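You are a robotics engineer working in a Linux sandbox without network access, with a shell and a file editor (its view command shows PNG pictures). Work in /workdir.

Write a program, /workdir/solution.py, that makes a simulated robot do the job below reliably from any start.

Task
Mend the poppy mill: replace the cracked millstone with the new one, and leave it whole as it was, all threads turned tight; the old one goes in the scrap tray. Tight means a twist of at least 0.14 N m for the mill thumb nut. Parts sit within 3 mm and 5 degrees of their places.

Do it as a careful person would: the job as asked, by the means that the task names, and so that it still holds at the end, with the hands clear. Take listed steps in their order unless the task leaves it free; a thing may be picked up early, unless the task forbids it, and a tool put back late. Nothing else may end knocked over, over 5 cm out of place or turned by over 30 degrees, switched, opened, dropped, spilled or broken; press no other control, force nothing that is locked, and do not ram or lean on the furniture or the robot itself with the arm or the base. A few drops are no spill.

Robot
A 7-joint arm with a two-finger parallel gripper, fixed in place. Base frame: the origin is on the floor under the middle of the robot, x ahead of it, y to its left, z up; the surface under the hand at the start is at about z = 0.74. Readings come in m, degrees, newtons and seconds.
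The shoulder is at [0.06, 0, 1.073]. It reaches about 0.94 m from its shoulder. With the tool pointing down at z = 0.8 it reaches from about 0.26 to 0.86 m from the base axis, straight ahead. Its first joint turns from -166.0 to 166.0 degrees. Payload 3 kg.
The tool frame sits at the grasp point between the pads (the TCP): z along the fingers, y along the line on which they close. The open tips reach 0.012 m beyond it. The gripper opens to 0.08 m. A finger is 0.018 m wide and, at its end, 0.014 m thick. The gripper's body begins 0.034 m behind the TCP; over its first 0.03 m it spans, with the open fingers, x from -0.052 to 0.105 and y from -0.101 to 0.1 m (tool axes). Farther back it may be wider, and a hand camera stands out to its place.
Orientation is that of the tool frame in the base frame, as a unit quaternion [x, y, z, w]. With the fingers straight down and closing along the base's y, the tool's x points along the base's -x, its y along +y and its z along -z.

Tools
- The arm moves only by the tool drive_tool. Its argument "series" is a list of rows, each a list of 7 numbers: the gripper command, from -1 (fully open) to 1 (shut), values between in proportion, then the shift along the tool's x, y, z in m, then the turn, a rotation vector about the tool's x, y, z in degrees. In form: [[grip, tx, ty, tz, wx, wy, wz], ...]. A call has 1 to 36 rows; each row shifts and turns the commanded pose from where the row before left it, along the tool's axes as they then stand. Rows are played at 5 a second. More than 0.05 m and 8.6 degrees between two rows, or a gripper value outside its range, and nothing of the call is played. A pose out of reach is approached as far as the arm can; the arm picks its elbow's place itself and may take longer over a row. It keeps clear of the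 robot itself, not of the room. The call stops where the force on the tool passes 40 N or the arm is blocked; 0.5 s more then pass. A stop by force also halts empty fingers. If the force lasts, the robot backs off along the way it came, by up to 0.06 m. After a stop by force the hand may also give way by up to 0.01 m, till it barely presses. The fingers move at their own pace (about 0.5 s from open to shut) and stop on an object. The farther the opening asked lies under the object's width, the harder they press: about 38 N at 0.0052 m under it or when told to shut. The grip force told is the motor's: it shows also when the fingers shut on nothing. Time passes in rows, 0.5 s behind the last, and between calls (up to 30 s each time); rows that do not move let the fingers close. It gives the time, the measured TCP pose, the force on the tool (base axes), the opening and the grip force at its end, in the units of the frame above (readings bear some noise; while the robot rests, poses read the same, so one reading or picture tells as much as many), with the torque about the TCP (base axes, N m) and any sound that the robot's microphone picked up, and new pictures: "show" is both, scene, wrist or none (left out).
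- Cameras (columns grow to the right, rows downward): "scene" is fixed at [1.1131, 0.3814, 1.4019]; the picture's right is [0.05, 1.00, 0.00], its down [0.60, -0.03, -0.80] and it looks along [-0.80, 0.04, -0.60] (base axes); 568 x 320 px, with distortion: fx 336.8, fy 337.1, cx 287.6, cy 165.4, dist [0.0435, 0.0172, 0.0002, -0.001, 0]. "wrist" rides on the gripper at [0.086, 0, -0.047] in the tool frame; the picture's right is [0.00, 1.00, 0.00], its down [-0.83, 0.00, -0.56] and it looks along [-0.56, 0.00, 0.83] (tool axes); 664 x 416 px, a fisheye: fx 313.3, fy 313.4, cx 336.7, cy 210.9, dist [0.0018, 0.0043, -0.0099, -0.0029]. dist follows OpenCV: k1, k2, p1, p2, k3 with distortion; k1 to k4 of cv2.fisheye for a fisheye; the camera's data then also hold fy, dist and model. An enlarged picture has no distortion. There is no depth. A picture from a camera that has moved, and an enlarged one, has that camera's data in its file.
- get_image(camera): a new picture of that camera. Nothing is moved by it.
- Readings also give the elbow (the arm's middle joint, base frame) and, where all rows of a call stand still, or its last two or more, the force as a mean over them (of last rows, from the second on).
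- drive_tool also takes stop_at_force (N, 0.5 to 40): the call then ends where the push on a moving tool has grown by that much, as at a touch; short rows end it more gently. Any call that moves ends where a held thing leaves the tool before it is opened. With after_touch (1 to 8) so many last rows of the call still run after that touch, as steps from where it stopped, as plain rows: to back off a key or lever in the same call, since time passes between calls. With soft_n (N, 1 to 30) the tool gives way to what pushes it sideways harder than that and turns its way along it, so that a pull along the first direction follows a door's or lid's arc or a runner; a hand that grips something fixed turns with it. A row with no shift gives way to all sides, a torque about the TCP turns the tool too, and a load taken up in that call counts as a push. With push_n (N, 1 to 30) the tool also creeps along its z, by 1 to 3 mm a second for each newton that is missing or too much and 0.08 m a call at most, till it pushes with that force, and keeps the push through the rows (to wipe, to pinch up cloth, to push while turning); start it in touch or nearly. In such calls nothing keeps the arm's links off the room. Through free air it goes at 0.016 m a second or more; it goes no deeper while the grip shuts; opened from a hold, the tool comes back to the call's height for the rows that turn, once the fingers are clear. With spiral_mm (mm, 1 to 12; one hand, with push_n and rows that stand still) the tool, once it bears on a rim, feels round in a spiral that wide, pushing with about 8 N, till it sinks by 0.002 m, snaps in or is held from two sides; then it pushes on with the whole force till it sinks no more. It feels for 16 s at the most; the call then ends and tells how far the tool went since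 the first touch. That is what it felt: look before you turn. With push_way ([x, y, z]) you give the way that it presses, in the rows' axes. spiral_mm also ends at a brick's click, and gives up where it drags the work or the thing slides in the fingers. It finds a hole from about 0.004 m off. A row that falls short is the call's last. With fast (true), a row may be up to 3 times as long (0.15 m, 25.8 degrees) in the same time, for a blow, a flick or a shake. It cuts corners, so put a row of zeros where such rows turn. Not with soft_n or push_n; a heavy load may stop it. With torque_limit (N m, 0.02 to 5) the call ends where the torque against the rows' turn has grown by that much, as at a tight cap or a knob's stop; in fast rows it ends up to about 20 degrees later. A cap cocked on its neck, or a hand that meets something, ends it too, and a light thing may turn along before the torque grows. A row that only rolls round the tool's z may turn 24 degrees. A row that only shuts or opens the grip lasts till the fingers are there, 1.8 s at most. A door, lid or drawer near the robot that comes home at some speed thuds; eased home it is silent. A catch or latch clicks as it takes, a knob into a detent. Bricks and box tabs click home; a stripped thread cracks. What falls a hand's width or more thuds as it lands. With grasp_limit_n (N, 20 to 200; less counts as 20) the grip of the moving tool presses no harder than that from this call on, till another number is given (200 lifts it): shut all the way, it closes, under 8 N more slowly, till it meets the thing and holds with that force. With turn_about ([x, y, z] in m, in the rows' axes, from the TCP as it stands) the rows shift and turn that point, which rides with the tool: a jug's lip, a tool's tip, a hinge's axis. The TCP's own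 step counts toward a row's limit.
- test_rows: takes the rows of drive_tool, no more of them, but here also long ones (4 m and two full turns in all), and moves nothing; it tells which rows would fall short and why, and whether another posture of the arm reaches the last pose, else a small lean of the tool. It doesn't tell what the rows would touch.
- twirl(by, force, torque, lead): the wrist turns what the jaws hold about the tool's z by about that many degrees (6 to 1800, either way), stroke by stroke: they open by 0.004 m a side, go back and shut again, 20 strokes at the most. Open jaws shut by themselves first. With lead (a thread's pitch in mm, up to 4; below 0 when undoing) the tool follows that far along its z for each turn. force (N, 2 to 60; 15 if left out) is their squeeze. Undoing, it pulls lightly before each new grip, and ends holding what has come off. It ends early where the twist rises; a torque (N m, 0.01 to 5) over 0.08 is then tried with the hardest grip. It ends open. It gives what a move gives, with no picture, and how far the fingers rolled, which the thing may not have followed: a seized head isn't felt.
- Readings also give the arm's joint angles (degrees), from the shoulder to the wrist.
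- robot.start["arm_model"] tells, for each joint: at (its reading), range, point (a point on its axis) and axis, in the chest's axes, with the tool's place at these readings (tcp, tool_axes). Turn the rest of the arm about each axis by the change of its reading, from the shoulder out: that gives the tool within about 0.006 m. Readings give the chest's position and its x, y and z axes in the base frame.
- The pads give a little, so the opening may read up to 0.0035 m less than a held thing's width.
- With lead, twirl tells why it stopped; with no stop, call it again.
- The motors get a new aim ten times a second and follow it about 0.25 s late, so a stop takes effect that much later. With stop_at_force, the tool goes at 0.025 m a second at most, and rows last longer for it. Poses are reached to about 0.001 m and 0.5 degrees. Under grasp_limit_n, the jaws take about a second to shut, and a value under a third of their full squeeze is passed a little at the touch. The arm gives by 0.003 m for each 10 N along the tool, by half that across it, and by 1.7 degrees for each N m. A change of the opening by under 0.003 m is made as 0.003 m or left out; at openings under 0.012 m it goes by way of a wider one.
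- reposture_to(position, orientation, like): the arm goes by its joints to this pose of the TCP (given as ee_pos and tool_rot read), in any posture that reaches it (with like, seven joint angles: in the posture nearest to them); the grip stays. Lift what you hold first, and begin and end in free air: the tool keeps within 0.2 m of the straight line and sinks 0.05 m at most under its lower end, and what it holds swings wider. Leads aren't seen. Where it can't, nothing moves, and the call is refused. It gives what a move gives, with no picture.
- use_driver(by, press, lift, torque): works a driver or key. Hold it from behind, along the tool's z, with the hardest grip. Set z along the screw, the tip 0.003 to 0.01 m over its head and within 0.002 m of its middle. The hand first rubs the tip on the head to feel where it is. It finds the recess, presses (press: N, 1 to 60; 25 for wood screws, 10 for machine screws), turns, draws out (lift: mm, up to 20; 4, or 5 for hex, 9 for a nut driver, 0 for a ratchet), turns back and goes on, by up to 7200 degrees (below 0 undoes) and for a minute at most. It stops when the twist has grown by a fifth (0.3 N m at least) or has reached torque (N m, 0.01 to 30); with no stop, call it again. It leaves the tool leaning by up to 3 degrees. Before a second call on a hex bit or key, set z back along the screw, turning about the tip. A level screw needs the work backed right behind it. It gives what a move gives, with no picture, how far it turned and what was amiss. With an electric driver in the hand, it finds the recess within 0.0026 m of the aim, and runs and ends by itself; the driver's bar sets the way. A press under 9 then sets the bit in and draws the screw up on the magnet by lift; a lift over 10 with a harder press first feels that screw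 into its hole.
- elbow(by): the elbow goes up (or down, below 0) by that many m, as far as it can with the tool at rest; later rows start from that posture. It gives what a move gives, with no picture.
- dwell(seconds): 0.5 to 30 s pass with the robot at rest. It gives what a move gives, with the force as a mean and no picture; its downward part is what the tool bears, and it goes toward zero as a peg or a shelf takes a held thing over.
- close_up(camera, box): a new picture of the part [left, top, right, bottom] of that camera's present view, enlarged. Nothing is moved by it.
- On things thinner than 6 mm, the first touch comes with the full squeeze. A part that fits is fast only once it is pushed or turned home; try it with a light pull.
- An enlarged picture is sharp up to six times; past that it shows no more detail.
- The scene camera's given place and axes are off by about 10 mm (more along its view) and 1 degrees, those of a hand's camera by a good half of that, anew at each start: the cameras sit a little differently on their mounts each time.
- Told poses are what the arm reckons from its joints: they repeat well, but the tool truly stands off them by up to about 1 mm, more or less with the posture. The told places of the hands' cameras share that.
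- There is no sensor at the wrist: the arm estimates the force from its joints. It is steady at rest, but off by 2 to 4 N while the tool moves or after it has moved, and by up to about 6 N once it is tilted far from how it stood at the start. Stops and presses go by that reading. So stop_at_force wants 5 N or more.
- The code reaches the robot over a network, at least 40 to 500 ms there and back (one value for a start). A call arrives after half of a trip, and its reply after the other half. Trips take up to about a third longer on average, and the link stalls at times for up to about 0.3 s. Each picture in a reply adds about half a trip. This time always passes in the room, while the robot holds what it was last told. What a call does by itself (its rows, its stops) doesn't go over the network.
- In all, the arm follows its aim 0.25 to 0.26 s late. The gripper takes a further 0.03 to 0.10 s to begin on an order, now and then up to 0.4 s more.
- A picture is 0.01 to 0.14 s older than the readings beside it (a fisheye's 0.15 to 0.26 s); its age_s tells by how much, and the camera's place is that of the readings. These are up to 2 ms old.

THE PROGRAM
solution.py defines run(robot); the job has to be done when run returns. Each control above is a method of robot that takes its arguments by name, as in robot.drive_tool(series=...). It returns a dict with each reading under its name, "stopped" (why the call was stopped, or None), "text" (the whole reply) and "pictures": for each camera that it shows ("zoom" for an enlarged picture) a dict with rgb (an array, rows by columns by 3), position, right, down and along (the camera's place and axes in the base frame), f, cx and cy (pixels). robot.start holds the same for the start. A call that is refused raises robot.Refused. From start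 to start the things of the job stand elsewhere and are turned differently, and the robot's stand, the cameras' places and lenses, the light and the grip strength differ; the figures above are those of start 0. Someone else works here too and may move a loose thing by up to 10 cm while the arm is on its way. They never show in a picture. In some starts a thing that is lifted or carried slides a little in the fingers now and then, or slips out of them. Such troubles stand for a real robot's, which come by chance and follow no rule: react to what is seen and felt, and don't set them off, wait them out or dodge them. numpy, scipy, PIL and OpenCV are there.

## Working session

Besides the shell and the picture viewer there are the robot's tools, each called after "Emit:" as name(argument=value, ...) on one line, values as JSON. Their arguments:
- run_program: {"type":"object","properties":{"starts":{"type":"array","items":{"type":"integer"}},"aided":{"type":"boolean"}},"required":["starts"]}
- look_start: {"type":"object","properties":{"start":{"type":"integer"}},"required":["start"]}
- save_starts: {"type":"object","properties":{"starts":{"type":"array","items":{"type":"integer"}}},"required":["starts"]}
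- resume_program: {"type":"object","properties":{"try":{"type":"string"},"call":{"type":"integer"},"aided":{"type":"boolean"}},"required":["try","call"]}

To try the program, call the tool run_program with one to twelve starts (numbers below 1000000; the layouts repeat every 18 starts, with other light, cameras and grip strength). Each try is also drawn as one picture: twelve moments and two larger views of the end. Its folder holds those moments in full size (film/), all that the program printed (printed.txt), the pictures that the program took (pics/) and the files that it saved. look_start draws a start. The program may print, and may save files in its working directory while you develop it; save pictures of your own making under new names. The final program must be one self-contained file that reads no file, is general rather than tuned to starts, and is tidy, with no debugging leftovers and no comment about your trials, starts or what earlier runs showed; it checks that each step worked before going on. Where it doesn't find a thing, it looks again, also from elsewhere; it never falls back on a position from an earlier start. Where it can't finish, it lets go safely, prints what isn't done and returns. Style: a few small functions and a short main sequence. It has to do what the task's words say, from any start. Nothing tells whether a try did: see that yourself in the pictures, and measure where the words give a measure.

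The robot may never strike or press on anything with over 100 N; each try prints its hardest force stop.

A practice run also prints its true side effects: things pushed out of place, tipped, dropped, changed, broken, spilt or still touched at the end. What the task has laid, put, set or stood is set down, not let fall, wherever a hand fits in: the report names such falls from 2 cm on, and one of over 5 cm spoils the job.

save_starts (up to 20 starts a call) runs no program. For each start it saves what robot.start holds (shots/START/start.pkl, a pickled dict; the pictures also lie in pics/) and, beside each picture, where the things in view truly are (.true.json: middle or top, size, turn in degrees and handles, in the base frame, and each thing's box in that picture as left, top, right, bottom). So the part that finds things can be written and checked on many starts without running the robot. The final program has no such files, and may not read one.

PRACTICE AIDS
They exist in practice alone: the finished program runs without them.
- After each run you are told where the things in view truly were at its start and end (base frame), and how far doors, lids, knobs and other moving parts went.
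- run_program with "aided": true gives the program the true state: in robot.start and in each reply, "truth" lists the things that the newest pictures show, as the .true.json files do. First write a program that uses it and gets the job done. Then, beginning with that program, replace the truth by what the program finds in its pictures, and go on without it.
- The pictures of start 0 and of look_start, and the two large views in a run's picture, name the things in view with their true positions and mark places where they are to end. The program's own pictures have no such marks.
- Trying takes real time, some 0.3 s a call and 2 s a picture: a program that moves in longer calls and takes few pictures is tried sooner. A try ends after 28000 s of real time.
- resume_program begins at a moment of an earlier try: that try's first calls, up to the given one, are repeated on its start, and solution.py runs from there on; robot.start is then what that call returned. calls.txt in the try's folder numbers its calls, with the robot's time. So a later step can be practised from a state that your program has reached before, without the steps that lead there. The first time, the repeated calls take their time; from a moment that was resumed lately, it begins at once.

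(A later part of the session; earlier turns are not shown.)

```bash
cd /workdir; cat src/c_locate.py
```

```text
Sighting = namedtuple('Sighting', 'foot turn share')


def tilt_of(seen):
    return np.degrees(np.arccos(np.clip(seen.turn.apply(UP)[2], -1, 1)))


def clearest(sightings):
    """The clearest of some sightings, or None if none is clear."""
    return max((seen for seen in sightings if seen and seen.share > CLEARLY_SEEN), key=lambda seen: seen.share, default=None)


def fit_pose(view, points, ways, guess, spread):
    """Sights edges that are given from a thing's foot; the guess is that foot and a turn about their middle."""
    middle = points.mean(0)

    def model(values):
        turn = Rotation.from_rotvec(values[3:], degrees=True)
        return turn.apply(points - middle) + middle + values[:3], turn.apply(ways), view.mount

    values, share = fit_edges([view], model, guess, spread)
    turn = Rotation.from_rotvec(values[3:], degrees=True)
    return Sighting(values[:3] + middle - turn.apply(middle), turn, share)


def rings_of(stack):
    """The rings of the mill with these parts on it, less those that another part covers."""
    rings = list(BASE.rings)
    for part in stack:
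        above = [other for other in stack if other.seat > part.seat]
        rings += [(r, part.seat + h) for r, h in part.rings
                  if all(r > other.radius + 0.002 for other in above) and (h > 0.01 or not above)]
    return rings


def locate(view, rings, centre, reach, rise, tilt):
    """Sights a thing whose foot is within reach of centre and rise of its height, and upright within tilt."""
    cell = max(1.5 * view.pixel_size(centre), max(rings)[0] / 50, reach / 50, 0.0005)
    count = int(rise / (3 * cell) + 0.5)
    maps = [ring_map(view, rings, centre + 3 * cell * k * UP, reach, cell) for k in range(-count, count + 1)]
    maps.sort(key=lambda pair: -pair[1].max())
    guesses = [(spot, 0 * UP) for spot in [centre] + [peaks(*pair, 1)[0] for pair in maps[:3]]]
    guesses += [(centre, way) for way in tilt * level(np.arange(0, 360, 60)) if tilt > 2]
    spread = [*np.minimum([reach, reach, rise], 0.003), tilt, tilt, 0]
    return max((fit_pose(view, *outline(rings, view.place()[0] - foot), [*foot, *turn], spread) for foot, turn in guesses),
               key=lambda seen: seen.share)


def lumps_of(part):
    """The points of each of the part's lumps."""
    circle = level(np.arange(0, 360, 10))
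    return [np.vstack([radius * circle + [x, 0, height] for radius, height in rings for x in places])
            for rings, places in LUMPS[part]]


def silhouette(view, lumps):
    """The points along the common outline of convex lumps in a picture, and the direction of the edge at each."""
    hulls, lines = [spatial.ConvexHull(view.pixels(lump)) for lump in lumps], []
    for lump, hull in zip(lumps, hulls):
        corners = np.append(hull.vertices, hull.vertices[0])
        along = np.cumsum([0, *apart(hull.points[corners[1:]], hull.points[corners[:-1]])]) * view.pixel_size(lump[0])
        line = np.transpose([np.interp(np.arange(0, along[-1], 0.001), along, column) for column in lump[corners].T])
        lines.append([line[1:], np.diff(line, axis=0) / 0.001])
    points, ways = np.concatenate(lines, 1)
    outside = [(view.pixels(points) @ hull.equations[:, :2].T + hull.equations[:, 2]).max(1) > -1 for hull in hulls]
    return points[np.all(outside, 0)], ways[np.all(outside, 0)]


def edges_of(view, part, foot, turn):
    """The edges that a picture shows of a part that lies so, from its foot: its outline, and its top or its foot."""
    points, ways = silhouette(view, [foot + turn.apply(lump) for lump in lumps_of(part)])
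    eye = turn.inv().apply(view.place()[0] - foot)
    if abs(eye[2]) > 0.3 * np.linalg.norm(eye):
        rings = part.rings if eye[2] > 0 else [LUMPS[part][0][0][0], (0.005, 0)]
        on_rings, round_rings = outline(rings, np.array([*eye[:2], abs(eye[2])]))
        points, ways = np.vstack([points, foot + turn.apply(on_rings)]), np.vstack([ways, turn.apply(round_rings)])
    return points - foot, ways


def locate_fallen(view, part, near):
    """Sights a part near a place on the table, whichever way up it lies."""
    cell, reach, rim = 0.001, 30, 70
    centre, eye, cloud = at_height(near, TABLE + 0.015), view.place()[0], np.vstack(lumps_of(part))
    places = grid_round(centre, (reach + 0.5) * cell, cell)
    edges = np.lib.stride_tricks.sliding_window_view(edge_map(view, centre, (reach + rim + 0.5) * cell, cell), places.shape[:2])

    def cells(points):
        ray = points - eye
        return (eye + ray * (centre[2] - eye[2]) / ray[:, 2:] - centre) @ [1, 1j, 0] / cell

    def best_place(turn):
        lying = turn.apply(cloud)
        foot = at_height(centre - lying.mean(0), TABLE - lying[:, 2].min())
        points, ways = edges_of(view, part, foot, turn)
        at = cells(foot + points)
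        normal = np.angle(cells(foot + points + 1e-4 * ways) - at) + np.pi / 2
        rows, columns = np.rint([at.imag + rim, at.real + rim]).astype(int).clip(0, 2 * rim)
        match = np.tensordot(np.exp(-2j * normal), edges[rows, columns], 1).real / len(points)
        return match.max(), foot + peaks(places, match, 1)[0] - centre, turn

    def sighting(tilt):
        turns = Rotation.from_euler('ZX', [(heading, tilt) for heading in range(0, 360, 6)], degrees=True)
        _, foot, turn = max(map(best_place, turns), key=lambda best: best[0])
        for _ in range(2):
            foot, change, share = fit_pose(view, *edges_of(view, part, foot, turn), [*foot, 0, 0, 0], [0.003, 0.003, 0.001, 5, 5, 5])
            turn = change * turn
        return Sighting(foot, turn, share)

    return max(map(sighting, (0, 20, 90, -90, 175)), key=lambda seen: seen.share)


def changes(before, now, grid):
    """How much two pictures from one place differ round each cell of a level grid."""
    first, second = (sample(cv2.GaussianBlur(view.image, (0, 0), 1.5), view.pixels(grid)) for view in (before, now))
    difference = np.linalg.norm(second - first - np.nanmedian(second - first, (0, 1)), axis=2)
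    return ndimage.gaussian_filter(np.nan_to_num(difference).clip(0.1, 0.4) - 0.1, 2.5)


def calibrate(views, rings, guess):
    """The mill's foot and the camera's mount, from views of the mill from several sides."""
    seen = [locate(view, rings, guess, 0.03, 0.02, 1).foot for view in views]
    terms = np.vstack([np.hstack([np.eye(3), -view.tool]) for view in views] + [[[0, 0, 1, 0, 0, 0]]])
    start = np.linalg.lstsq(terms, np.append(np.concatenate(seen), TABLE), rcond=None)[0]
    points, ways = outline(rings, 10 * UP)
    values, share = fit_edges(views, lambda v: (points + v[:3], ways, v[3:]), [*start, 0, 0, 0],
                              [0.005] * 6 + [0.02] * 3, (0.003, 0.002, 0.0012, 0.0006, 0.0004))
    if share < 0.5:
        raise Trouble('the views of the mill do not agree')
    return values[:3], values[3:]


def crank_heading(views, foot, headings):
    """The way that the crank's dark arm points from its hub: the darkest of these headings, refined."""
    arm = np.array([(x, y, 0.005) for x in np.linspace(0.017, 0.05, 25) for y in (-0.006, 0.006)])
    inside = foot + np.stack([turn.apply(arm * [1, 0.7, 1]) for turn in Rotation.from_rotvec(np.outer(headings, UP), True)])
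    shade = np.hstack([sample(view.image, view.pixels(inside))[..., 0] for view in views])
    darkest = headings[np.nan_to_num(shade, nan=np.nanmedian(shade)).mean(1).argmin()]
    knob, round_knob = outline(KNOB.rings, UP)
    points = np.vstack([arm, knob + [KNOB_REACH, 0, 0]])
    ways = np.vstack([np.tile([1, 0, 0], (len(arm), 1)), round_knob])

    def model(values):
        turn = Rotation.from_euler('ZY', values, degrees=True)
        return foot + turn.apply(points), turn.apply(ways), views[0].mount

    fits = [fit_edges(views, model, [darkest + off, droop], [3, 2], (0.002, 0.001, 0.0005))
            for off in (-3, 0, 3) for droop in (0, 3, 6)]
    values, share = max(fits, key=lambda fit: fit[1])
    if share < 0.25:
        raise Trouble('the arm of the crank is not seen')
    return values[0]


def plate_corner(views, mill):
    """The heading of one corner of the mill's dark, square foot."""
    angles = np.arange(0, 360, 2.0)
    circles = mill + 0.03 * UP + np.multiply.outer([0.085, 0.095], level(angles))
    shade = np.nansum([sample(view.image, view.pixels(circles))[..., 0] for view in views], (0, 1))
    return np.degrees(np.angle(-shade @ np.exp(4j * np.radians(angles)))) / 4


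def find_new_stone(views, mill):
    """The foot of the millstone that is not on the mill."""
    grids, scores = zip(*[ring_map(view, STONE_RINGS[:2], mill + TRAY_FLOOR * UP, 0.65, 0.003) for view in views])
    return peaks(grids[0], sum(scores) * (apart(grids[0], mill) > 0.1), 1)[0]


def colours(view, grid, wood):
    """Where on a level grid the picture shows anything at all, wood, the scrap tray's red, or grey and black."""
    tint = cv2.GaussianBlur(sample(view.image, view.pixels(grid)), (0, 0), 1.0) - wood
    red, yellow, light = tint[..., 0] - tint[..., 1], tint[..., 1] - tint[..., 2], tint[..., 1]
    wooden = (abs(red - yellow) < 0.075) & (abs(red + yellow) < 0.12) & (abs(light) < 0.5)
    return np.isfinite(light), wooden, red > 0.33, ((red + yellow < -0.15) | (light < -0.6)) & (red <= 0.33)


def find_scrap_tray(views, wood, near, reach):
    """The middle of the red tray's floor, or None; what hides a part of the tray counts neither way."""
    cell, rim = 0.004, 34
    grid = grid_round(np.array([*near[:2], TABLE + 0.018]), (int(reach / cell) + rim + 0.5) * cell, cell)
    _, wooden, red, _ = np.any([colours(view, grid, wood) for view in views], 0)
    x, y = np.meshgrid(*[np.arange(-rim, rim + 1) * cell] * 2)
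    best, middle = 0.0, None
    for c, s, _ in level(np.arange(0, 90, 6.0)):
        out = np.maximum(abs(c * x + s * y), abs(c * y - s * x)) - SCRAP_SIDE / 2
        match = signal.fftconvolve(red - 0.3 * wooden, (out < 0) - 1.0 * ((out >= 0) & (out < 0.02)), 'valid')
        if match.max() > best:
            best, middle = match.max(), peaks(grid[rim:-rim, rim:-rim], match, 1)[0]
    if middle is None or red[apart(grid, middle) < 0.11].sum() < 0.15 * (SCRAP_SIDE / cell) ** 2:
        return None
    return np.array([*middle[:2], TABLE + TRAY_FLOOR])
```

```bash
cd /workdir; cat src/d_body.py src/e_bench.py
```

```text
# ---------------------------------------------------------------- planning

def tool_axes(pose):
    """The tool's axes, as columns, for one pose or many."""
    angles = np.asarray(pose, float)[..., 3:] * [1, -1]
    return Rotation.from_euler('ZY', angles, degrees=True).as_matrix() * [1, -1, -1]


def steps_between(a, b, stride):
    """Poses evenly spaced from a (left out) to b, at most stride and 8 degrees apart."""
    way = b - a
    count = max(np.linalg.norm(way[..., :3], axis=-1).max() / stride, np.linalg.norm(way[..., 3:], axis=-1).max() / 8, 1)
    count = int(np.ceil(count))
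    return [a + way * (k + 1) / count for k in range(count)]


def turned(matrices, vectors):
    return (matrices @ vectors[..., None])[..., 0]


class Body:
    """The arm's joints and its bulk, as balls, to try out many routes before one is driven."""

    HAND = [(0, y, z, 0.025) for y in (-0.08, -0.04, 0, 0.04, 0.08) for z in (-0.058, -0.085)] + [
        (-0.034, 0, -0.065, 0.022), (0.09, 0, -0.06, 0.03), (0, -0.047, -0.003, 0.011), (0, 0.047, -0.003, 0.011)]

    def __init__(self, start):
        model, chest = start['arm_model'], np.array(start['chest position'])
        self.zero, self.limits = np.radians(model['at']), np.radians(model['range']).T
        self.points, self.tcp = model['point'] + chest, model['tcp'] + chest
        self.axes = model['axis'] / np.linalg.norm(model['axis'], axis=1, keepdims=True)
        self.tool = Rotation.from_matrix(np.transpose(model['tool_axes'])).as_matrix()
        wrist, along, side = self.points[5], self.axes[4], self.axes[5]
        balls = [(6, self.tcp + self.tool @ ball[:3], ball[3]) for ball in self.HAND]
        balls += [(6, self.tcp - back * self.tool[:, 2], 0.052) for back in (0.13, 0.17, 0.21, 0.25)]
        balls += [(4, wrist + out * side - back * along, radius) for out, back, radius in (
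            (0, 0, 0.055), (0.075, 0, 0.058), (0.085, 0.08, 0.04), (0.05, 0.16, 0.05), (0, 0.22, 0.06), (0, 0.3, 0.065))]
        balls.append((3, self.points[3], 0.1))
        self.links, self.centres, self.radii = (np.array(column) for column in zip(*balls))
        self.of_hand = np.arange(len(balls)) < len(self.HAND)

    def spread(self, opening):
        """Moves the balls of the fingertips, the hand's last two, to this opening."""
        tips = np.array(self.HAND)[-2:, :3] * [1, (opening + 0.014) / 0.094, 1]
        self.centres[len(self.HAND) - 2:len(self.HAND)] = self.tcp + tips @ self.tool.T

    def motions(self, joints):
        """How each link is turned and shifted from where it stood at the start."""
        turn, shift, turns, shifts = np.eye(3), np.zeros(3), [], []
        for angle, point, axis in zip((joints - self.zero).T, self.points, self.axes):
            step = Rotation.from_rotvec(np.outer(angle, axis)).as_matrix()
            shift, turn = shift + turned(turn, point - step @ point), turn @ step
            turns.append(turn)
            shifts.append(shift)
        return np.stack(turns, 1), np.stack(shifts, 1)

    def follow(self, joints, poses):
        """The joints after the least change that brings the tool to the poses, the miss and the balls."""
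        goal = tool_axes(poses)
        for last in (False, False, False, True):
            turns, shifts = self.motions(joints)
            tcp = turns[:, 6] @ self.tcp + shifts[:, 6]
            twist = Rotation.from_matrix(goal @ (turns[:, 6] @ self.tool).transpose(0, 2, 1)).as_rotvec()
            miss = np.hstack([poses[:, :3] - tcp, 0.3 * twist])
            if last:
                return joints, np.linalg.norm(miss, axis=1), turned(turns[:, self.links], self.centres) + shifts[:, self.links]
            axes = turned(turns, self.axes)
            rates = np.concatenate([np.cross(axes, tcp[:, None] - turned(turns, self.points) - shifts), 0.3 * axes], 2)
            weights = np.linalg.solve(rates.transpose(0, 2, 1) @ rates + 1e-4 * np.eye(6), miss[..., None])
            joints = np.clip(joints + (rates @ weights)[..., 0], *self.limits)

    def gaps(self, balls, tcp, bench):
        """The room that each ball has to each post, to the table and to the walls."""
        posts = bench.posts()
        aside = np.maximum(apart(balls[:, :, None], posts) - posts[:, 2], 0)
        to_posts = np.hypot(aside, np.maximum(balls[..., 2:] - posts[:, 3], 0))
        worked_on = apart(tcp[:, None], posts) < 0.02
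        to_posts[self.of_hand[:, None] & worked_on[:, None]] = 1
        to_posts[:, self.links < 6, 0] = 1
        high = balls[..., 2] - TABLE
        to_walls = bench.read(bench.to_walls, balls) + 0.4 * high * self.of_hand
        return np.dstack([to_posts, high + 0.04 * self.of_hand, to_walls]) - self.radii[:, None]

    def lowest(self, poses, part, bench):
        """The least heights of the tool that keep the hand and the part in it clear of the things on the table."""
        hand, posts = np.array(self.HAND), bench.posts()[1:]
        offsets = np.concatenate([hand[:, :3] @ tool_axes(poses).transpose(0, 2, 1), np.zeros((len(poses), 1, 3))], 1)
        reach = np.append(hand[:, 3], KNOB_REACH + KNOB.radius if part is CRANK else part.radius)
        depth = np.append(hand[:, 3], part.hold) - offsets[..., 2]
        aside = apart((poses[:, None, :3] + offsets)[:, :, None], posts) - posts[:, 2] - reach[:, None]
        return (posts[:, 3] + 0.015 + depth[..., None] - 2 * np.maximum(aside - 0.025, 0)).max((1, 2))

    def costs(self, joints, routes, bench):
        """How near each route (a row of poses) comes to joint stops and to things; infinite where it meets them."""
        joints = np.tile(np.radians(joints), (len(routes), 1))
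        room, gap, jerk, miss = np.pi, 1.0, 0.0, 0.0
        for leg in range(routes.shape[1] - 1):
            for poses in steps_between(routes[:, leg], routes[:, leg + 1], 0.03):
                before = joints
                joints, off, balls = self.follow(joints, poses)
                room = np.minimum(room, np.minimum(joints - self.limits[0], self.limits[1] - joints))
                gap = np.minimum(gap, self.gaps(balls, poses, bench))
                jerk, miss = np.maximum(jerk, abs(joints - before).max(1)), np.maximum(miss, off)

        def short(value, wanted):
            return np.maximum(1 - value / wanted, 0) ** 2

        cost = 6 * short(np.degrees(room), 30).sum(1) + 2 * short(gap, 0.04).sum((1, 2))
        cost += np.maximum(np.degrees(jerk) / 12 - 1, 0) ** 2 + abs(np.diff(routes[..., 3])).sum(1) / 1500
        cost += 2 * apart(routes[:, 1:], routes[:, :-1]).sum(1)
        return np.where((miss < 0.008) & (gap[..., :-1].min((1, 2)) > 0), cost, np.inf)


class Bench:
    """What is known of the table and of the things on it."""

    CELL = 0.005

    def __init__(self, mill, views):
        self.mill, self.stack = mill, list(WHOLE_MILL)
        self.feet = {part: mill + part.seat * UP for part in self.stack}
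        self.feet[NEW_STONE] = find_new_stone(views, mill)
        self.corner, self.scrap, self.knob = plate_corner(views, mill), None, None
        self.grid = grid_round(mill, 0.7, self.CELL)
        round_mill = abs(apart(self.grid, mill) - 0.13) < 0.02
        woods = [np.nanmedian(sample(view.image, view.pixels(self.grid))[round_mill], 0) for view in views]
        self.wood = np.median(woods, 0)
        seen, wooden, red, grey = np.sum([colours(view, self.grid, wood) for view, wood in zip(views, woods)], 0)
        covered = ndimage.binary_closing((red + grey == seen) & (seen > 0), iterations=4)
        self.top = self.table_top(wooden >= np.maximum(seen - 1, 1))
        self.room = ndimage.distance_transform_edt(self.top & ~covered & (seen > 0)) * self.CELL
        known = [apart(self.grid, place) < radius
                 for place, radius in ((SHOULDER, 0.4), (mill, 0.115), (self.feet[NEW_STONE], 0.11))]
        walls = ndimage.binary_fill_holes(covered & (red == 0) & ~np.any(known, 0))
        walls = ndimage.binary_opening(walls & ~np.any(known, 0), iterations=7)
        patches, count = ndimage.label(walls)
        large = np.bincount(patches.ravel(), minlength=count + 1) * self.CELL ** 2 > 0.03
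        self.to_walls = ndimage.distance_transform_edt(~(walls & large[patches])) * self.CELL

    @staticmethod
    def table_top(wooden):
        """The convex hull of the largest stretch of wood."""
        wooden = ndimage.binary_opening(ndimage.median_filter(wooden, 5), iterations=3)
        patches = ndimage.label(ndimage.binary_closing(wooden, iterations=3))[0]
        largest = patches == np.bincount(patches.ravel())[1:].argmax() + 1
        hull = cv2.convexHull(np.argwhere(largest)[:, ::-1].astype(np.int32))
        return cv2.fillConvexPoly(np.zeros(wooden.shape, np.uint8), hull, 1) > 0

    def read(self, layer, points):
        cells = np.rint((points[..., :2] - self.grid[0, 0, :2]) / self.CELL).astype(int).clip(0, len(layer) - 1)
        return layer[cells[..., 1], cells[..., 0]]

    def move_mill(self, foot):
        self.mill = np.array([*foot[:2], self.mill[2]])
        for part in self.stack:
            self.feet[part] = np.array([*foot[:2], self.feet[part][2]])

    def could_hold(self, part, points):
        """Whether the part could be at these points: on the table, where nothing else stands."""
        possible = self.read(self.top, points) & (self.read(self.to_walls, points) > 0) & (apart(points, self.mill) > 0.08)
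        for other, foot in self.feet.items():
            if other.name != part.name:
                possible &= apart(points, foot) > other.radius + 0.005
        return possible

    def knob_foot(self, heading):
        return self.feet[CRANK] + KNOB_REACH * level(heading)

    def posts(self):
        """Upright cylinders (x, y, radius, top) round the robot's own column and round each thing."""
        things = [(SHOULDER, 0.11, 0.4), (self.mill, 0.077, 0.03), (self.mill, 0.069, 0.054),
                  (self.mill, 0.005, BASE.height), (self.scrap, 0.11, 0.018)]
        things += [(self.mill + 0.081 * way, 0.025, 0.03) for way in level(self.corner + np.arange(0, 360, 90))]
        things += [(foot, part.radius, part.height) for part, foot in self.feet.items()]
        if CRANK in self.feet:
            things.append((self.knob_foot(self.knob), KNOB.radius, KNOB.height))
        return np.array([(*foot[:2], radius, foot[2] + height) for foot, radius, height in things])

    def crowding(self, points):
        """How poor a place each point is to leave a part at: 0 amid free table, infinite off it."""
        posts = self.posts()
        to_posts = apart(points[..., None, :], posts) - np.maximum(posts[:, 2], 0.04)
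        room = np.minimum(self.read(self.room, points), to_posts.min(-1))
        cost = 6 * np.maximum(1 - room / 0.1, 0) ** 2 + 3 * np.maximum(1 - self.read(self.to_walls, points) / 0.2, 0)
        return np.where(room > 0.03, cost, np.inf)

    def free_spots(self, reach):
        """Some free places near the mill, about this far from the shoulder, and a cost for each."""
        def cost(points):
            return self.crowding(points) + 2 * apart(points, self.mill) + 20 * (apart(points, SHOULDER) - reach) ** 2
        return [(spot, cost(spot)) for spot in peaks(self.grid, -cost(self.grid), 4)]
```

```bash
cd /workdir; cat src/f_arm.py
```

```text
# ---------------------------------------------------------------- moving

class Arm:
    """Drives the arm, keeps its last readings and takes pictures."""

    def __init__(self, robot):
        self.robot, self.body = robot, Body(robot.start)
        self.grip, self.held, self.mount = -1.0, None, np.zeros(6)
        self.note(robot.start, 0)
        lens = robot.start['pictures']['wrist']
        self.lens = {**lens, **{k: self.tool.T @ lens[k] for k in ('right', 'down', 'along')},
                     'position': self.tool.T @ (lens['position'] - self.pose[:3])}

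    def note(self, reply, near_heading):
        """Takes over the readings of a reply and returns why the call was stopped, if it was."""
        self.tool = Rotation.from_quat(reply['tool_rot']).as_matrix()
        heading = np.degrees(np.arctan2(self.tool[0, 1], -self.tool[1, 1]))
        lean = np.degrees(np.arctan2(self.tool[:, 2] @ level(heading), -self.tool[2, 2]))
        self.pose = np.array([*reply['ee_pos'], near_heading + wrapped(heading - near_heading), lean])
        self.joints, self.gap = reply['joint angles'], reply['finger_gap']
        self.body.spread(self.gap)
        return reply.get('stopped') or ''

    def ask(self, control, **arguments):
        try:
            return getattr(self.robot, control)(**arguments)
        except self.robot.Refused as refusal:
            raise Trouble(f'{control} was refused: {refusal}') from refusal

    def call(self, control, **arguments):
        return self.note(self.ask(control, **arguments), self.pose[3])

    def still(self, count):
        return [[self.grip, 0, 0, 0, 0, 0, 0]] * count

    def drive(self, goals, stride, **limits):
        """One move through these poses; returns why it was stopped, if it was."""
        poses = [pose for a, b in zip([self.pose, *goals], goals) for pose in steps_between(a, b, stride)]
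        poses, rows, place, axes = poses + poses[-1:] * 2, [], self.pose[:3], self.tool
        for pose in poses:
            turn = Rotation.from_matrix(axes.T @ tool_axes(pose)).as_rotvec(degrees=True)
            rows.append([self.grip, *(axes.T @ (pose[:3] - place)).tolist(), *turn.tolist()])
            place, axes = pose[:3], tool_axes(pose)
        for first in range(0, len(rows), 36):
            reply = self.ask('drive_tool', series=rows[first:first + 36], **limits)
            stopped = self.note(reply, np.mean(poses[first:first + 36], 0)[3])
            self.check_hold()
            if stopped:
                break
        return stopped

    def check_hold(self):
        if self.held and self.gap < self.held.width - 0.004:
            part, self.held = self.held, None
            raise Trouble(f'the {part.name} slipped out of the fingers')

    def sweep(self, poses):
        """Moves through free air, without a halt."""
        stopped = self.drive(poses, 0.03 if self.held else 0.04)
        if stopped or np.linalg.norm(poses[-1][:3] - self.pose[:3]) > 0.02 or abs(poses[-1] - self.pose).max() > 6:
            raise Trouble(f'the arm did not get there ({stopped or "out of reach"})')

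    def go(self, *goals):
        """Moves through free air, with a halt at each pose."""
        for goal in goals:
            if np.linalg.norm(goal[:3] - self.pose[:3]) > 0.003 or abs(goal - self.pose).max() > 1:
                self.sweep([goal])

    def settle(self, goal):
        """Takes out what is left of the way to a pose."""
        for share in (1, 0.7, 0.7, 0.7):
            way = goal - self.pose
            if np.hypot(*way[:2]) < 0.0005 and abs(way[2]) < 0.001 and abs(way).max() < 0.5:
                break
            self.drive([self.pose + share * way], 0.01)
        if np.linalg.norm(goal[:3] - self.pose[:3]) > 0.004:
            raise Trouble('the arm does not come to its place')

    def take_posture(self, pose, joints):
        orientation = Rotation.from_matrix(tool_axes(pose)).as_quat().tolist()
        self.note(self.ask('reposture_to', position=pose[:3].tolist(), orientation=orientation, like=list(joints)), pose[3])
        self.call('dwell', seconds=0.5)

    def feel(self, goal, force):
        """Moves slowly till it touches something; tells whether it did."""
        return bool(self.drive([goal], 0.004, stop_at_force=force))

    def search_hole(self):
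        """Presses down and feels round till what is held sinks over the spindle."""
        self.call('drive_tool', series=self.still(5), push_n=10, push_way=(-self.tool[2]).tolist(), spiral_mm=4)
        self.check_hold()

    def open(self, width):
        self.held, self.grip = None, max(1 - width / 0.04, -1.0)
        if abs(self.gap - width) > 0.003:
            self.call('drive_tool', series=self.still(2))

    def shut(self, part):
        self.grip = 1.0
        self.call('drive_tool', series=self.still(2))
        if abs(self.gap - part.width) > 0.003:
            raise Trouble(f'the fingers did not close on the {part.name}')
        self.held = part

    def twirl(self, by, **limits):
        """Turns the nut along its thread; returns why that ended early, if it did, and how far the fingers rolled."""
        self.held = None
        reply = self.ask('twirl', by=by, force=20, lead=float(np.sign(by)) * PITCH_MM, **limits)
        return self.note(reply, self.pose[3]), abs(reply.get('fingers rolled', by))

    def raise_elbow(self):
        if abs(self.joints[2]) > 10:
            self.call('elbow', by=0.2)

    def picture(self):
        return View(self.ask('get_image', camera='wrist')['pictures']['wrist'], self.tool, self.mount)

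    def close_up(self, point, reach):
        """An enlarged picture of what lies within reach of a point."""
        camera, point = Camera(self.lens, np.eye(3), self.mount), self.tool.T @ (point - self.pose[:3])
        size = np.array(self.lens['rgb'].shape[1::-1]) - 1
        half = int(np.clip(reach / camera.pixel_size(point), 56, size.min() // 2))
        middle = np.clip(camera.pixels(point), half, size - half).astype(int)
        reply = self.ask('close_up', camera='wrist', box=[*(middle - half).tolist(), *(middle + half).tolist()])
        return View(reply['pictures']['zoom'], self.tool, self.mount)

    def sight(self, rings, near, reach=0.012, rise=0.001, tilt=0.1, least=PARTLY_SEEN):
        """A sighting of these rings in a close-up round a place, or None."""
        widest = max(rings)[0]
        middle = np.mean([height for radius, height in rings if radius > widest / 3])
        seen = locate(self.close_up(near + middle * UP, 1.25 * widest + reach + 0.006), rings, near, reach, rise, tilt)
        return seen if seen.share > least else None

    def scan(self, rings, near, reach, possible=None, **leeway):
        """The first sighting of these rings at the likeliest possible places of the whole picture, or None."""
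        grid, score = ring_map(self.picture(), rings, near, reach, np.clip(max(rings)[0] / 12, 0.0015, 0.003))
        if possible:
            score[~possible(grid)] = -np.inf
        return next(filter(None, (self.sight(rings, spot, 0.015, **leeway) for spot in peaks(grid, score, 4))), None)
```

```bash
cd /workdir; cat src/g_job.py
```

```text
# ---------------------------------------------------------------- the job

Lookout = namedtuple('Lookout', 'pose joints view')


def grip_pose(part, foot, heading):
    return np.array([*(foot + part.hold * UP), heading, part.lean])


def high_pose(direction, reach, turn):
    """A pose high over the table, from which the hand's camera sees much of it."""
    return np.array([*(SHOULDER + reach * level(direction))[:2], TABLE + 0.48, direction + 180 + turn, 15])


class Job:
    def __init__(self, robot):
        self.arm, self.bench, self.knob_home, self.lookouts = Arm(robot), None, None, []
        self.in_hand, self.knob_in_hand = None, 0.0

    # -- getting to know the table

    def go_round(self, pose):
        """Goes to a pose in free air, turning the wrist the way that its joint allows."""
        here = self.arm.pose
        turns = np.round((here[3] - bearing(here) - 225) / 360) - np.round((pose[3] - bearing(pose) - 225) / 360)
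        self.arm.go(pose + [0, 0, 0, 360 * turns, 0])

    def find_mill(self, turn):
        start = bearing(self.arm.pose)
        for aside, reach in ((0, 0.4), (0, 0.5), (-35, 0.35), (35, 0.35), (-70, 0.35), (70, 0.35)):
            self.go_round(high_pose(start + aside, reach, turn))
            below = at_height(self.arm.pose[:3], TABLE)
            seen = self.arm.scan(rings_of(WHOLE_MILL), below, 0.7, rise=0.015, tilt=1.5, least=0.3)
            if seen:
                return seen.foot
        raise Trouble('the mill is not found')

    def first_looks(self, mill, turn):
        """Pictures of the table from beside and before the mill, with the way the arm stood for each."""
        first = 24 if bearing(self.arm.pose) > bearing(mill) else -24
        for aside in (first, -first, 0):
            self.go_round(high_pose(bearing(mill) + aside, min(apart(mill, SHOULDER) - 0.14, 0.6), turn))
            self.arm.raise_elbow()
            yield Lookout(self.arm.pose, self.arm.joints, self.arm.picture())

    def close_ups(self, mill, turn):
        """Enlarged pictures of the mill from several sides."""
        for side, lean, height in ((180, 0, 0.26), (100, 0, 0.21), (200, 0, 0.21), (290, 0, 0.21), (290, 45, 0.23)):
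            self.go_round(np.array([*mill[:2], TABLE + height, bearing(mill) + side + turn, lean]))
            self.arm.call('dwell', seconds=0.5)
            yield self.arm.close_up(at_height(mill, TABLE + 0.08), 0.095)

    def survey(self, attempt):
        """Finds the mill, learns how the camera sits, and maps the table; each attempt looks from other sides."""
        arm, turn = self.arm, 20 * attempt
        arm.open(0.08)
        self.lookouts = list(self.first_looks(self.find_mill(turn), turn))
        overviews = [lookout.view for lookout in self.lookouts]
        mill = self.find_mill(turn)
        views = list(self.close_ups(mill, turn / 2))
        mill, arm.mount[:] = calibrate(views, rings_of(WHOLE_MILL), mill)
        bench = Bench(mill, overviews)
        bench.knob = self.knob_home = crank_heading(views, bench.feet[CRANK], np.arange(0, 360, 2.0))
        bench.scrap = find_scrap_tray(overviews, bench.wood, mill, 0.65)
        if bench.scrap is None:
            raise Trouble('the scrap tray is not found')
        self.bench = bench

    # -- finding things

    def see_mill(self, without=None):
        """Looks where the mill stands now; tells whether it was seen."""
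        bench, rings = self.bench, rings_of([part for part in self.bench.stack if part is not without])
        seen = self.arm.sight(rings, bench.mill) or self.arm.scan(rings, bench.mill, 0.15)
        if seen:
            bench.move_mill(seen.foot)
        return bool(seen)

    def see_scrap(self):
        """Looks where the scrap tray stands now."""
        middle = find_scrap_tray([self.arm.picture()], self.bench.wood, self.bench.scrap, 0.14)
        if middle is None:
            raise Trouble('the scrap tray is not seen')
        self.bench.scrap = middle

    def see_knob(self, leeway):
        """Looks which way the crank points, within so many degrees of the way last known."""
        bench, foot = self.bench, self.bench.feet[CRANK]
        view = self.arm.close_up(foot + 0.02 * UP, 0.085)
        bench.knob = crank_heading([view], foot, bench.knob + np.arange(-leeway, leeway, 2.0))

    def on_spindle(self, part, z):
        """A sighting of the part on the spindle at about this height, or None."""
        outer = [ring for ring in part.rings if ring[0] > 0.006 or part is NUT]
        return self.arm.sight(outer, at_height(self.bench.mill, z), 0.001, 0.012, 5)

    def on_table(self, part):
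        """A sighting of the part upright on the table or in a tray, at or near its last place, or None."""
        arm, bench = self.arm, self.bench
        near = at_height(bench.feet[part], TABLE + TRAY_FLOOR / 2)
        seen = bench.could_hold(part, near) and arm.sight(part.rings, near, rise=0.003, least=CLEARLY_SEEN)
        return seen or arm.scan(part.rings, near, 0.16, lambda grid: bench.could_hold(part, grid),
                                rise=0.006, tilt=4, least=CLEARLY_SEEN)

    def see_part(self, part):
        """Looks for a part at its last place and near it; tells whether it was seen."""
        bench = self.bench
        if part in bench.stack:
            seen = self.see_mill(without=part) and self.on_spindle(part, bench.feet[part][2])
        else:
            seen = self.on_table(part)
        if seen:
            bench.feet[part] = at_height(bench.mill, seen.foot[2]) if part in bench.stack else seen.foot
            if part is CRANK:
                self.see_knob(30 if part in bench.stack else 180)
        return bool(seen)

    def search_spindle(self, part, turn):
        """Looks for a lost part all along the spindle; tells whether it is there."""
        bench = self.bench
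        bench.stack = [other for other in bench.stack if other is not part]
        heights = bench.mill[2] + np.arange(part.seat, BASE.height + 0.005, 0.02) if self.look_at_mill(turn) else []
        seen = clearest(self.on_spindle(part, z) for z in heights)
        if seen:
            bench.stack.append(part)
            bench.feet[part] = at_height(bench.mill, seen.foot[2])
            if part is CRANK:
                self.see_knob(180)
        return bool(seen)

    def search_table(self, part):
        """Sights a lost part, upright or not, at its last place or where the table has changed since the first looks."""
        arm, bench, last = self.arm, self.bench, self.bench.feet[part]
        grid = bench.grid + 0.01 * UP
        for lookout in self.lookouts[::-1]:
            self.rest(lookout)
            arm.open(0.08)
            score = changes(lookout.view, arm.picture(), grid) * bench.could_hold(part, grid) / (0.2 + apart(grid, last))
            spots = peaks(grid, np.where(score > 0.01, score, -np.inf), 4) + [last] * int(bench.could_hold(part, last))
            sightings = [locate_fallen(arm.close_up(spot, 0.08), part, spot) for spot in spots]
            seen = clearest(seen for seen in sightings if bench.could_hold(part, seen.foot))
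            if seen:
                return seen
        raise Trouble(f'the {part.name} is not found')

    def see_held(self, part):
        """Measures how the part sits in the fingers: its foot and its axis, in the tool's axes."""
        arm = self.arm
        seen = arm.sight(part.rings, arm.pose[:3] - part.hold * UP, 0.01, 0.008, 5)
        if seen:
            self.in_hand = arm.tool.T @ (seen.foot - arm.pose[:3]), arm.tool.T @ seen.turn.apply(UP)
        return bool(seen)

    # -- choosing routes

    def ranked(self, options):
        """The routes of the options (cost, poses) that can be driven from here, the best first."""
        routes = np.array([[self.arm.pose, *poses] for _, poses in options])
        costs = self.arm.body.costs(self.arm.joints, routes, self.bench) + [cost for cost, _ in options]
        if not np.isfinite(costs).any():
            raise Trouble('the arm has no free way there')
        return [routes[k, 1:] for k in np.argsort(costs) if np.isfinite(costs[k])]

    def ways_to_grip(self, part, foot, headings):
        """Options of up, across, hovering, gripping and lifting."""
        here, options = self.arm.pose, []
        hover = (HIGH if foot[2] > TABLE + 0.03 else LOW) + part.hold + 0.005
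        for turn in (wrapped(np.array(headings) - here[3]) + [[-360], [0], [360]]).ravel():
            if abs(turn) < 330:
                grip = grip_pose(part, foot, here[3] + turn)
                options.append((0, [at_height(here, max(here[2], TRAVEL)), at_height(grip, TRAVEL),
                                    at_height(grip, hover), grip, at_height(grip, HIGH + part.hold)]))
        return options

    def ways_to_part(self, part):
        bench, foot = self.bench, self.bench.feet[part]
        if part is CRANK:
            headings = bench.knob + np.add.outer([0, 180], [-HUB_FLATS, HUB_FLATS]).ravel()
        elif part is NUT and part in bench.stack:
            headings = bearing(foot) + np.arange(110, 191, 20)
        else:
            headings = np.arange(0, 360, 12)
        return self.ways_to_grip(part, foot, headings)

    def ways_to_goal(self, part, goal, heading, knob):
        """Options of a halt to look from, hovering and setting down, for a part held at this heading."""
        bench, turns = self.bench, np.arange(-160, 161, 20)
        if goal == 'table':
            spots = bench.free_spots(0.58 if part.lean else 0.48)
        elif goal == 'scrap':
            spots = [(bench.scrap - short * level(bearing(bench.scrap)), 50 * short) for short in (0, 0.015)]
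        else:
            spots = [(bench.mill + part.seat * UP, 0)]
            if part is CRANK:
                turns = wrapped(self.knob_home - knob) + np.array([-360, 0, 360])
        options = []
        for spot, cost in spots:
            for turn in turns:
                down, extra = grip_pose(part, spot, heading + turn), 0
                if part is CRANK and goal == 'table':
                    extra = bench.crowding(spot + KNOB_REACH * level(knob + turn)) / 2
                elif part is NUT and goal == 'mill':
                    extra = (wrapped(down[3] - bearing(spot) - 290) / 90) ** 2
                over = at_height(down, HIGH + part.hold)
                halts = [over - [*(0.14 * level(down[3] + aside)), 0, 0] for aside in (-55, 55)]
                options += [(cost + extra, [halt, over, down]) for halt in (halts if part.lean and goal != 'table' else [over])]
        return options

    def rest(self, lookout=None):
        """Goes up and back to a lookout, by default that before the mill, with the joints as they stood there."""
        pose, joints, _ = lookout or self.lookouts[-1]
        self.arm.go(at_height(self.arm.pose, max(self.arm.pose[2], TRAVEL + 0.05)))
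        self.arm.take_posture(pose, joints)

    def look_at_mill(self, turn):
        """Looks down on the mill, with the camera turned by about so much from the robot's side."""
        self.rest()
        here = self.arm.pose
        poses = [np.array([*self.bench.mill[:2], TABLE + 0.28, here[3] + by, 0]) for by in range(-100, 201, 20)]
        self.arm.go(*self.ranked([(abs(pose[3] - here[3] - turn) / 40, [pose]) for pose in poses])[0])
        return self.see_mill()

    # -- handling parts

    def take_hold(self, part, grip):
        """Lowers the open fingers round the part and shuts them."""
        arm = self.arm
        arm.settle(at_height(grip, arm.pose[2]))
        if arm.feel(grip, 10) and arm.pose[2] > grip[2] + 0.003:
            raise Trouble(f'the fingers met something above the {part.name}')
        arm.settle(grip)
        arm.shut(part)
        self.in_hand = arm.tool.T @ (grip[:3] - part.hold * UP - arm.pose[:3]), arm.tool.T @ UP
        self.knob_in_hand = self.bench.knob - arm.pose[3]

    def release(self, part, rise):
        """Opens the fingers and draws them straight up."""
        self.arm.open(part.width + FINGER_ROOM)
        if self.arm.feel(at_height(self.arm.pose, self.arm.pose[2] + rise), 15):
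            raise Trouble(f'the hand is caught on the {part.name}')

    def hover_over(self, part, goal):
        """Brings the open fingers over the part, at a heading that also suits its goal; returns the pose to grip at."""
        arm, bench = self.arm, self.bench
        arm.open(part.width + FINGER_ROOM)
        for _ in range(3):
            route = self.ranked([(cost, [*way, *poses]) for way in self.ranked(self.ways_to_part(part))[:6]
                                 for cost, poses in self.ways_to_goal(part, goal, way[-1][3], bench.knob)])[0]
            arm.go(*route[:3])
            knob = bench.knob
            if not self.see_part(part):
                break
            if apart(bench.feet[part], route[3]) < 0.015 and abs(wrapped(bench.knob - knob)) < 6:
                return grip_pose(part, bench.feet[part], route[3][3] + wrapped(bench.knob - knob))
        raise Trouble(f'the {part.name} is not where it was seen')

    def unscrew(self):
        """Turns the held nut till it is off its thread, with a new grip after every few turns; ends holding it."""
        arm, bench = self.arm, self.bench
        for _ in range(6):
            last_turn = bench.feet[NUT][2] > bench.mill[2] + NUT.seat + THREAD - 0.001
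            if 'come off' in arm.twirl(-720 if last_turn else -900)[0]:
                return arm.shut(NUT)
            self.release(NUT, 0.03)
            self.rest()
            self.take_hold(NUT, self.hover_over(NUT, 'table'))
            if last_turn:
                return
        raise Trouble('the thumb nut does not come off')

    def pick(self, part, goal):
        """Takes the part from the table or off the spindle and lifts it."""
        arm, bench = self.arm, self.bench
        self.rest()
        self.take_hold(part, self.hover_over(part, goal))
        if part is NUT and part in bench.stack:
            self.unscrew()
        del bench.feet[part]
        if part in bench.stack:
            bench.stack.remove(part)
            if arm.feel(at_height(arm.pose, HIGH + part.hold), 20):
                raise Trouble(f'the {part.name} sticks on the spindle')
        else:
            arm.go(at_height(arm.pose, LOW + part.hold))

    def pose_for_held(self, foot, heading):
        """The pose at which the held part stands upright with its foot there."""
        offset, axis = self.in_hand
        pose = np.array([0, 0, 0, heading, np.degrees(np.arctan2(axis[0], -axis[2]))])
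        pose[:3] = foot - tool_axes(pose) @ offset
        return pose

    def held_foot(self):
        return self.arm.pose[:3] + self.arm.tool @ self.in_hand[0]

    def skim(self, part, goal):
        """Carries the part to over a place, as low as is safe, so that it would not fall far."""
        arm = self.arm
        poses = np.array(steps_between(arm.pose, at_height(goal, arm.pose[2]), 0.025))
        lowest, options = arm.body.lowest(poses, part, self.bench), []
        for floor in np.linspace(LOW, HIGH, 4):
            poses[:, 2] = np.maximum(lowest, floor + part.hold)
            options.append((30 * (floor - LOW), poses.copy()))
        arm.sweep(self.ranked(options)[0])

    def carry(self, part, goal):
        """Brings the held part over its goal, by way of a halt to look at it; returns the pose to set it down at."""
        arm, bench = self.arm, self.bench
        options = self.ways_to_goal(part, goal, arm.pose[3], arm.pose[3] + self.knob_in_hand)
        _, halt, _, down = self.ranked([(cost, [at_height(arm.pose, HIGH + part.hold), *poses]) for cost, poses in options])[0]
        self.skim(part, halt)
        places = bench.mill, bench.scrap
        if goal == 'scrap':
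            self.see_scrap()
        elif goal == 'mill' and not self.see_mill():
            raise Trouble('the mill is not seen')
        down[:3] += bench.mill - places[0] + bench.scrap - places[1]
        if apart(down, arm.pose) > 0.005:
            self.skim(part, down)
        return down

    def let_go(self, part):
        """Leaves the held part where it stands and checks that it is there."""
        arm, bench = self.arm, self.bench
        bench.feet[part] = self.held_foot()
        if part is CRANK:
            bench.knob = arm.pose[3] + self.knob_in_hand
        self.release(part, (HIGH if part in bench.stack else LOW) + part.hold + 0.005 - arm.pose[2])
        if not self.see_part(part):
            raise Trouble(f'the {part.name} is not seen where it was put')

    def set_down(self, part, goal):
        """Stands the held part on a free spot of the table, or in the scrap tray."""
        arm, bench = self.arm, self.bench
        down = self.carry(part, goal)
        arm.go(at_height(down, LOW + part.hold))
        leeway = 0.004 if self.see_held(part) else 0.015
        foot = down[:3] - part.hold * UP
        pose = self.pose_for_held(foot, down[3])
        arm.settle(at_height(pose, arm.pose[2]))
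        for force in (6, 9):
            arm.feel(at_height(pose, pose[2] - 0.012), force)
            if self.held_foot()[2] < foot[2] + leeway:
                break
        else:
            bench.room[apart(bench.grid, foot) < 0.05] = 0
            raise Trouble(f'the {part.name} met something on its way down')
        self.let_go(part)
        if goal == 'scrap':
            self.see_scrap()
            if apart(bench.scrap, bench.feet[part]) > 0.035 or bench.feet[part][2] > TABLE + TRAY_FLOOR + 0.004:
                raise Trouble(f'the {part.name} is not inside the scrap tray')

    def put_on(self, part):
        """Threads the held part on the spindle and guides it down to its seat; the nut is screwed on."""
        arm, bench = self.arm, self.bench
        heading = self.carry(part, 'mill')[3]
        if not self.see_held(part):
            raise Trouble(f'the {part.name} is not seen in the fingers')
        seat = bench.mill[2] + part.seat + THREAD * (part is NUT)
        arm.settle(self.pose_for_held(bench.mill + (BASE.height + 0.003) * UP, heading))
        for force in (8, 12, 16):
            arm.feel(at_height(arm.pose, arm.pose[2] + seat - 0.006 - self.held_foot()[2]), force)
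            if self.held_foot()[2] < seat + 0.002:
                break
            arm.search_hole()
        if abs(self.held_foot()[2] - seat) > 0.004:
            raise Trouble(f'the {part.name} does not go on the spindle')
        bench.stack.append(part)
        if part is NUT:
            self.tighten()
        self.let_go(part)
        if abs(bench.feet[part][2] - bench.mill[2] - part.seat) > 0.002:
            raise Trouble(f'the {part.name} is not on its seat')

    def tighten(self):
        """Runs the nut down and turns it firmly, till a test turn no longer moves it."""
        arm, firm = self.arm, False
        for _ in range(8):
            stopped, rolled = arm.twirl(900, torque=SNUG_NM)
            if firm and stopped and rolled < 4:
                return
            firm = bool(stopped)
            for _ in range(2 * firm):
                arm.twirl(20, torque=FIRM_NM)
            arm.raise_elbow()
        raise Trouble('the thumb nut does not come tight')

    def stand_up(self, part, seen):
        """Turns a fallen part toward upright, by a right angle at the most, and leaves it on a free spot."""
        arm, heading, turn = self.arm, heading_of(seen.turn.apply(UP)), min(tilt_of(seen), 90)
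        handle, aside = (KNOB, KNOB_REACH) if part is CRANK else (part, 0)
        lying = part._replace(width=handle.width, hold=0.05, radius=part.radius + aside)
        middle = seen.foot + seen.turn.apply([aside, 0, handle.hold])
        below = at_height(middle, max(middle[2], TABLE + FINGERTIPS) - lying.hold)
        del self.bench.feet[part]
        arm.open(lying.width + FINGER_ROOM)
        route = self.ranked(self.ways_to_grip(lying._replace(lean=-turn / 3), below, [heading])
                            + self.ways_to_grip(lying._replace(lean=2 * turn / 3), below, [heading + 180]))[0]
        arm.go(*route[:3])
        self.take_hold(lying, route[3])
        arm.go(at_height(arm.pose, LOW + lying.hold))
        down = self.carry(lying._replace(lean=turn / 3 - route[3][4]), 'table')
        arm.feel(at_height(down, TABLE + FINGERTIPS), 6)
        self.bench.feet[part] = at_height(down[:3], TABLE)
        self.release(lying, 0.05)

    def recover(self, part, turn):
        """Finds a part that is not where it was thought to be, and stands it up if it has fallen over."""
        if self.search_spindle(part, turn):
            return
        for _ in range(4):
            seen = self.search_table(part)
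            if tilt_of(seen) < 8:
                self.bench.feet[part] = seen.foot
                if part is CRANK:
                    self.bench.knob = heading_of(seen.turn.apply([1, 0, 0]))
                return
            self.stand_up(part, seen)
        raise Trouble(f'the {part.name} does not stay upright')

    def withdraw(self):
        """Rises straight up; a part that does not come along is let go."""
        arm = self.arm
        up = at_height(arm.pose, max(arm.pose[2], TRAVEL))
        if not arm.held or arm.feel(up, 25):
            arm.open(min(arm.gap + FINGER_ROOM, 0.08))
            arm.feel(up, 15)

    def free_hand(self):
        """Rises, and stands whatever is still held on the table."""
        self.withdraw()
        if self.arm.held:
            self.set_down(self.arm.held, 'table')

    # -- the steps

    def transfer(self, attempt, part, goal):
        """Brings a part to the table, the scrap tray or the mill; a further attempt first finds it anew."""
        if attempt:
            last = at_height(self.arm.pose[:3], TABLE)
            self.free_hand()
            self.bench.feet.setdefault(part, last)
            self.recover(part, 40 * (attempt - 1))
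        self.pick(part, goal)
        if goal == 'mill':
            self.put_on(part)
        else:
            self.set_down(part, goal)

    def grip_on_mill(self, part, foot, headings):
        self.arm.open(part.width + FINGER_ROOM)
        route = self.ranked(self.ways_to_grip(part, foot, headings))[0]
        self.arm.go(*route[:3])
        self.take_hold(part, route[3])

    def true_crank(self):
        """Turns the crank by its knob to where it pointed at the start, for the nut drags it along."""
        arm, bench = self.arm, self.bench
        self.grip_on_mill(KNOB, bench.knob_foot(bench.knob), [bench.knob, bench.knob + 180])
        turn = wrapped(self.knob_home - bench.knob)
        arm.feel(grip_pose(KNOB, bench.knob_foot(self.knob_home), arm.pose[3] + turn), 15)
        bench.knob = self.knob_home
        self.release(KNOB, 0.05)

    def finish(self, attempt):
        """Sets the crank straight and tightens the nut, and checks that both are so."""
        bench = self.bench
        self.withdraw()
        if not (self.look_at_mill(40 * (attempt - 1)) if attempt else self.see_mill()):
            raise Trouble('the mill is not seen')
        self.see_knob(45)
        if abs(wrapped(bench.knob - self.knob_home)) > 1.5:
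            self.true_crank()
        self.grip_on_mill(NUT, bench.feet[NUT], bearing(bench.mill) + np.arange(210, 311, 20))
        self.tighten()
        self.release(NUT, 0.05)
        if not self.see_part(NUT) or abs(bench.feet[NUT][2] - bench.mill[2] - NUT.seat) > 0.002:
            raise Trouble('the thumb nut is not on its seat')
        self.see_knob(45)
        if abs(wrapped(bench.knob - self.knob_home)) > 3:
            raise Trouble('the crank does not point as it did')
        self.rest()


STEPS = (('look the table over', Job.survey),
         ('take off the thumb nut', Job.transfer, NUT, 'table'),
         ('take off the crank', Job.transfer, CRANK, 'table'),
         ('take off the seed cup', Job.transfer, CUP, 'table'),
         ('put the cracked millstone in the scrap tray', Job.transfer, OLD_STONE, 'scrap'),
         ('put on the new millstone', Job.transfer, NEW_STONE, 'mill'),
         ('put on the seed cup', Job.transfer, CUP, 'mill'),
         ('put on the crank', Job.transfer, CRANK, 'mill'),
         ('screw on the thumb nut', Job.transfer, NUT, 'mill'),
         ('tighten the thumb nut', Job.finish))


def succeeds(job, step, *arguments):
    """Tries a step a few times; tells whether it worked."""
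    for attempt in range(6):
        try:
            step(job, attempt, *arguments)
            return True
        except Trouble as trouble:
            print(f'Trouble: {trouble}.')
    return False


def run(robot):
    job = Job(robot)
    for done, (_, *step) in enumerate(STEPS):
        if not succeeds(job, *step):
            succeeds(job, lambda *_: job.free_hand())
            print('Not done:', '; '.join(name for name, *_ in STEPS[done:]) + '.')
            return
    print('The mill is mended.')
```

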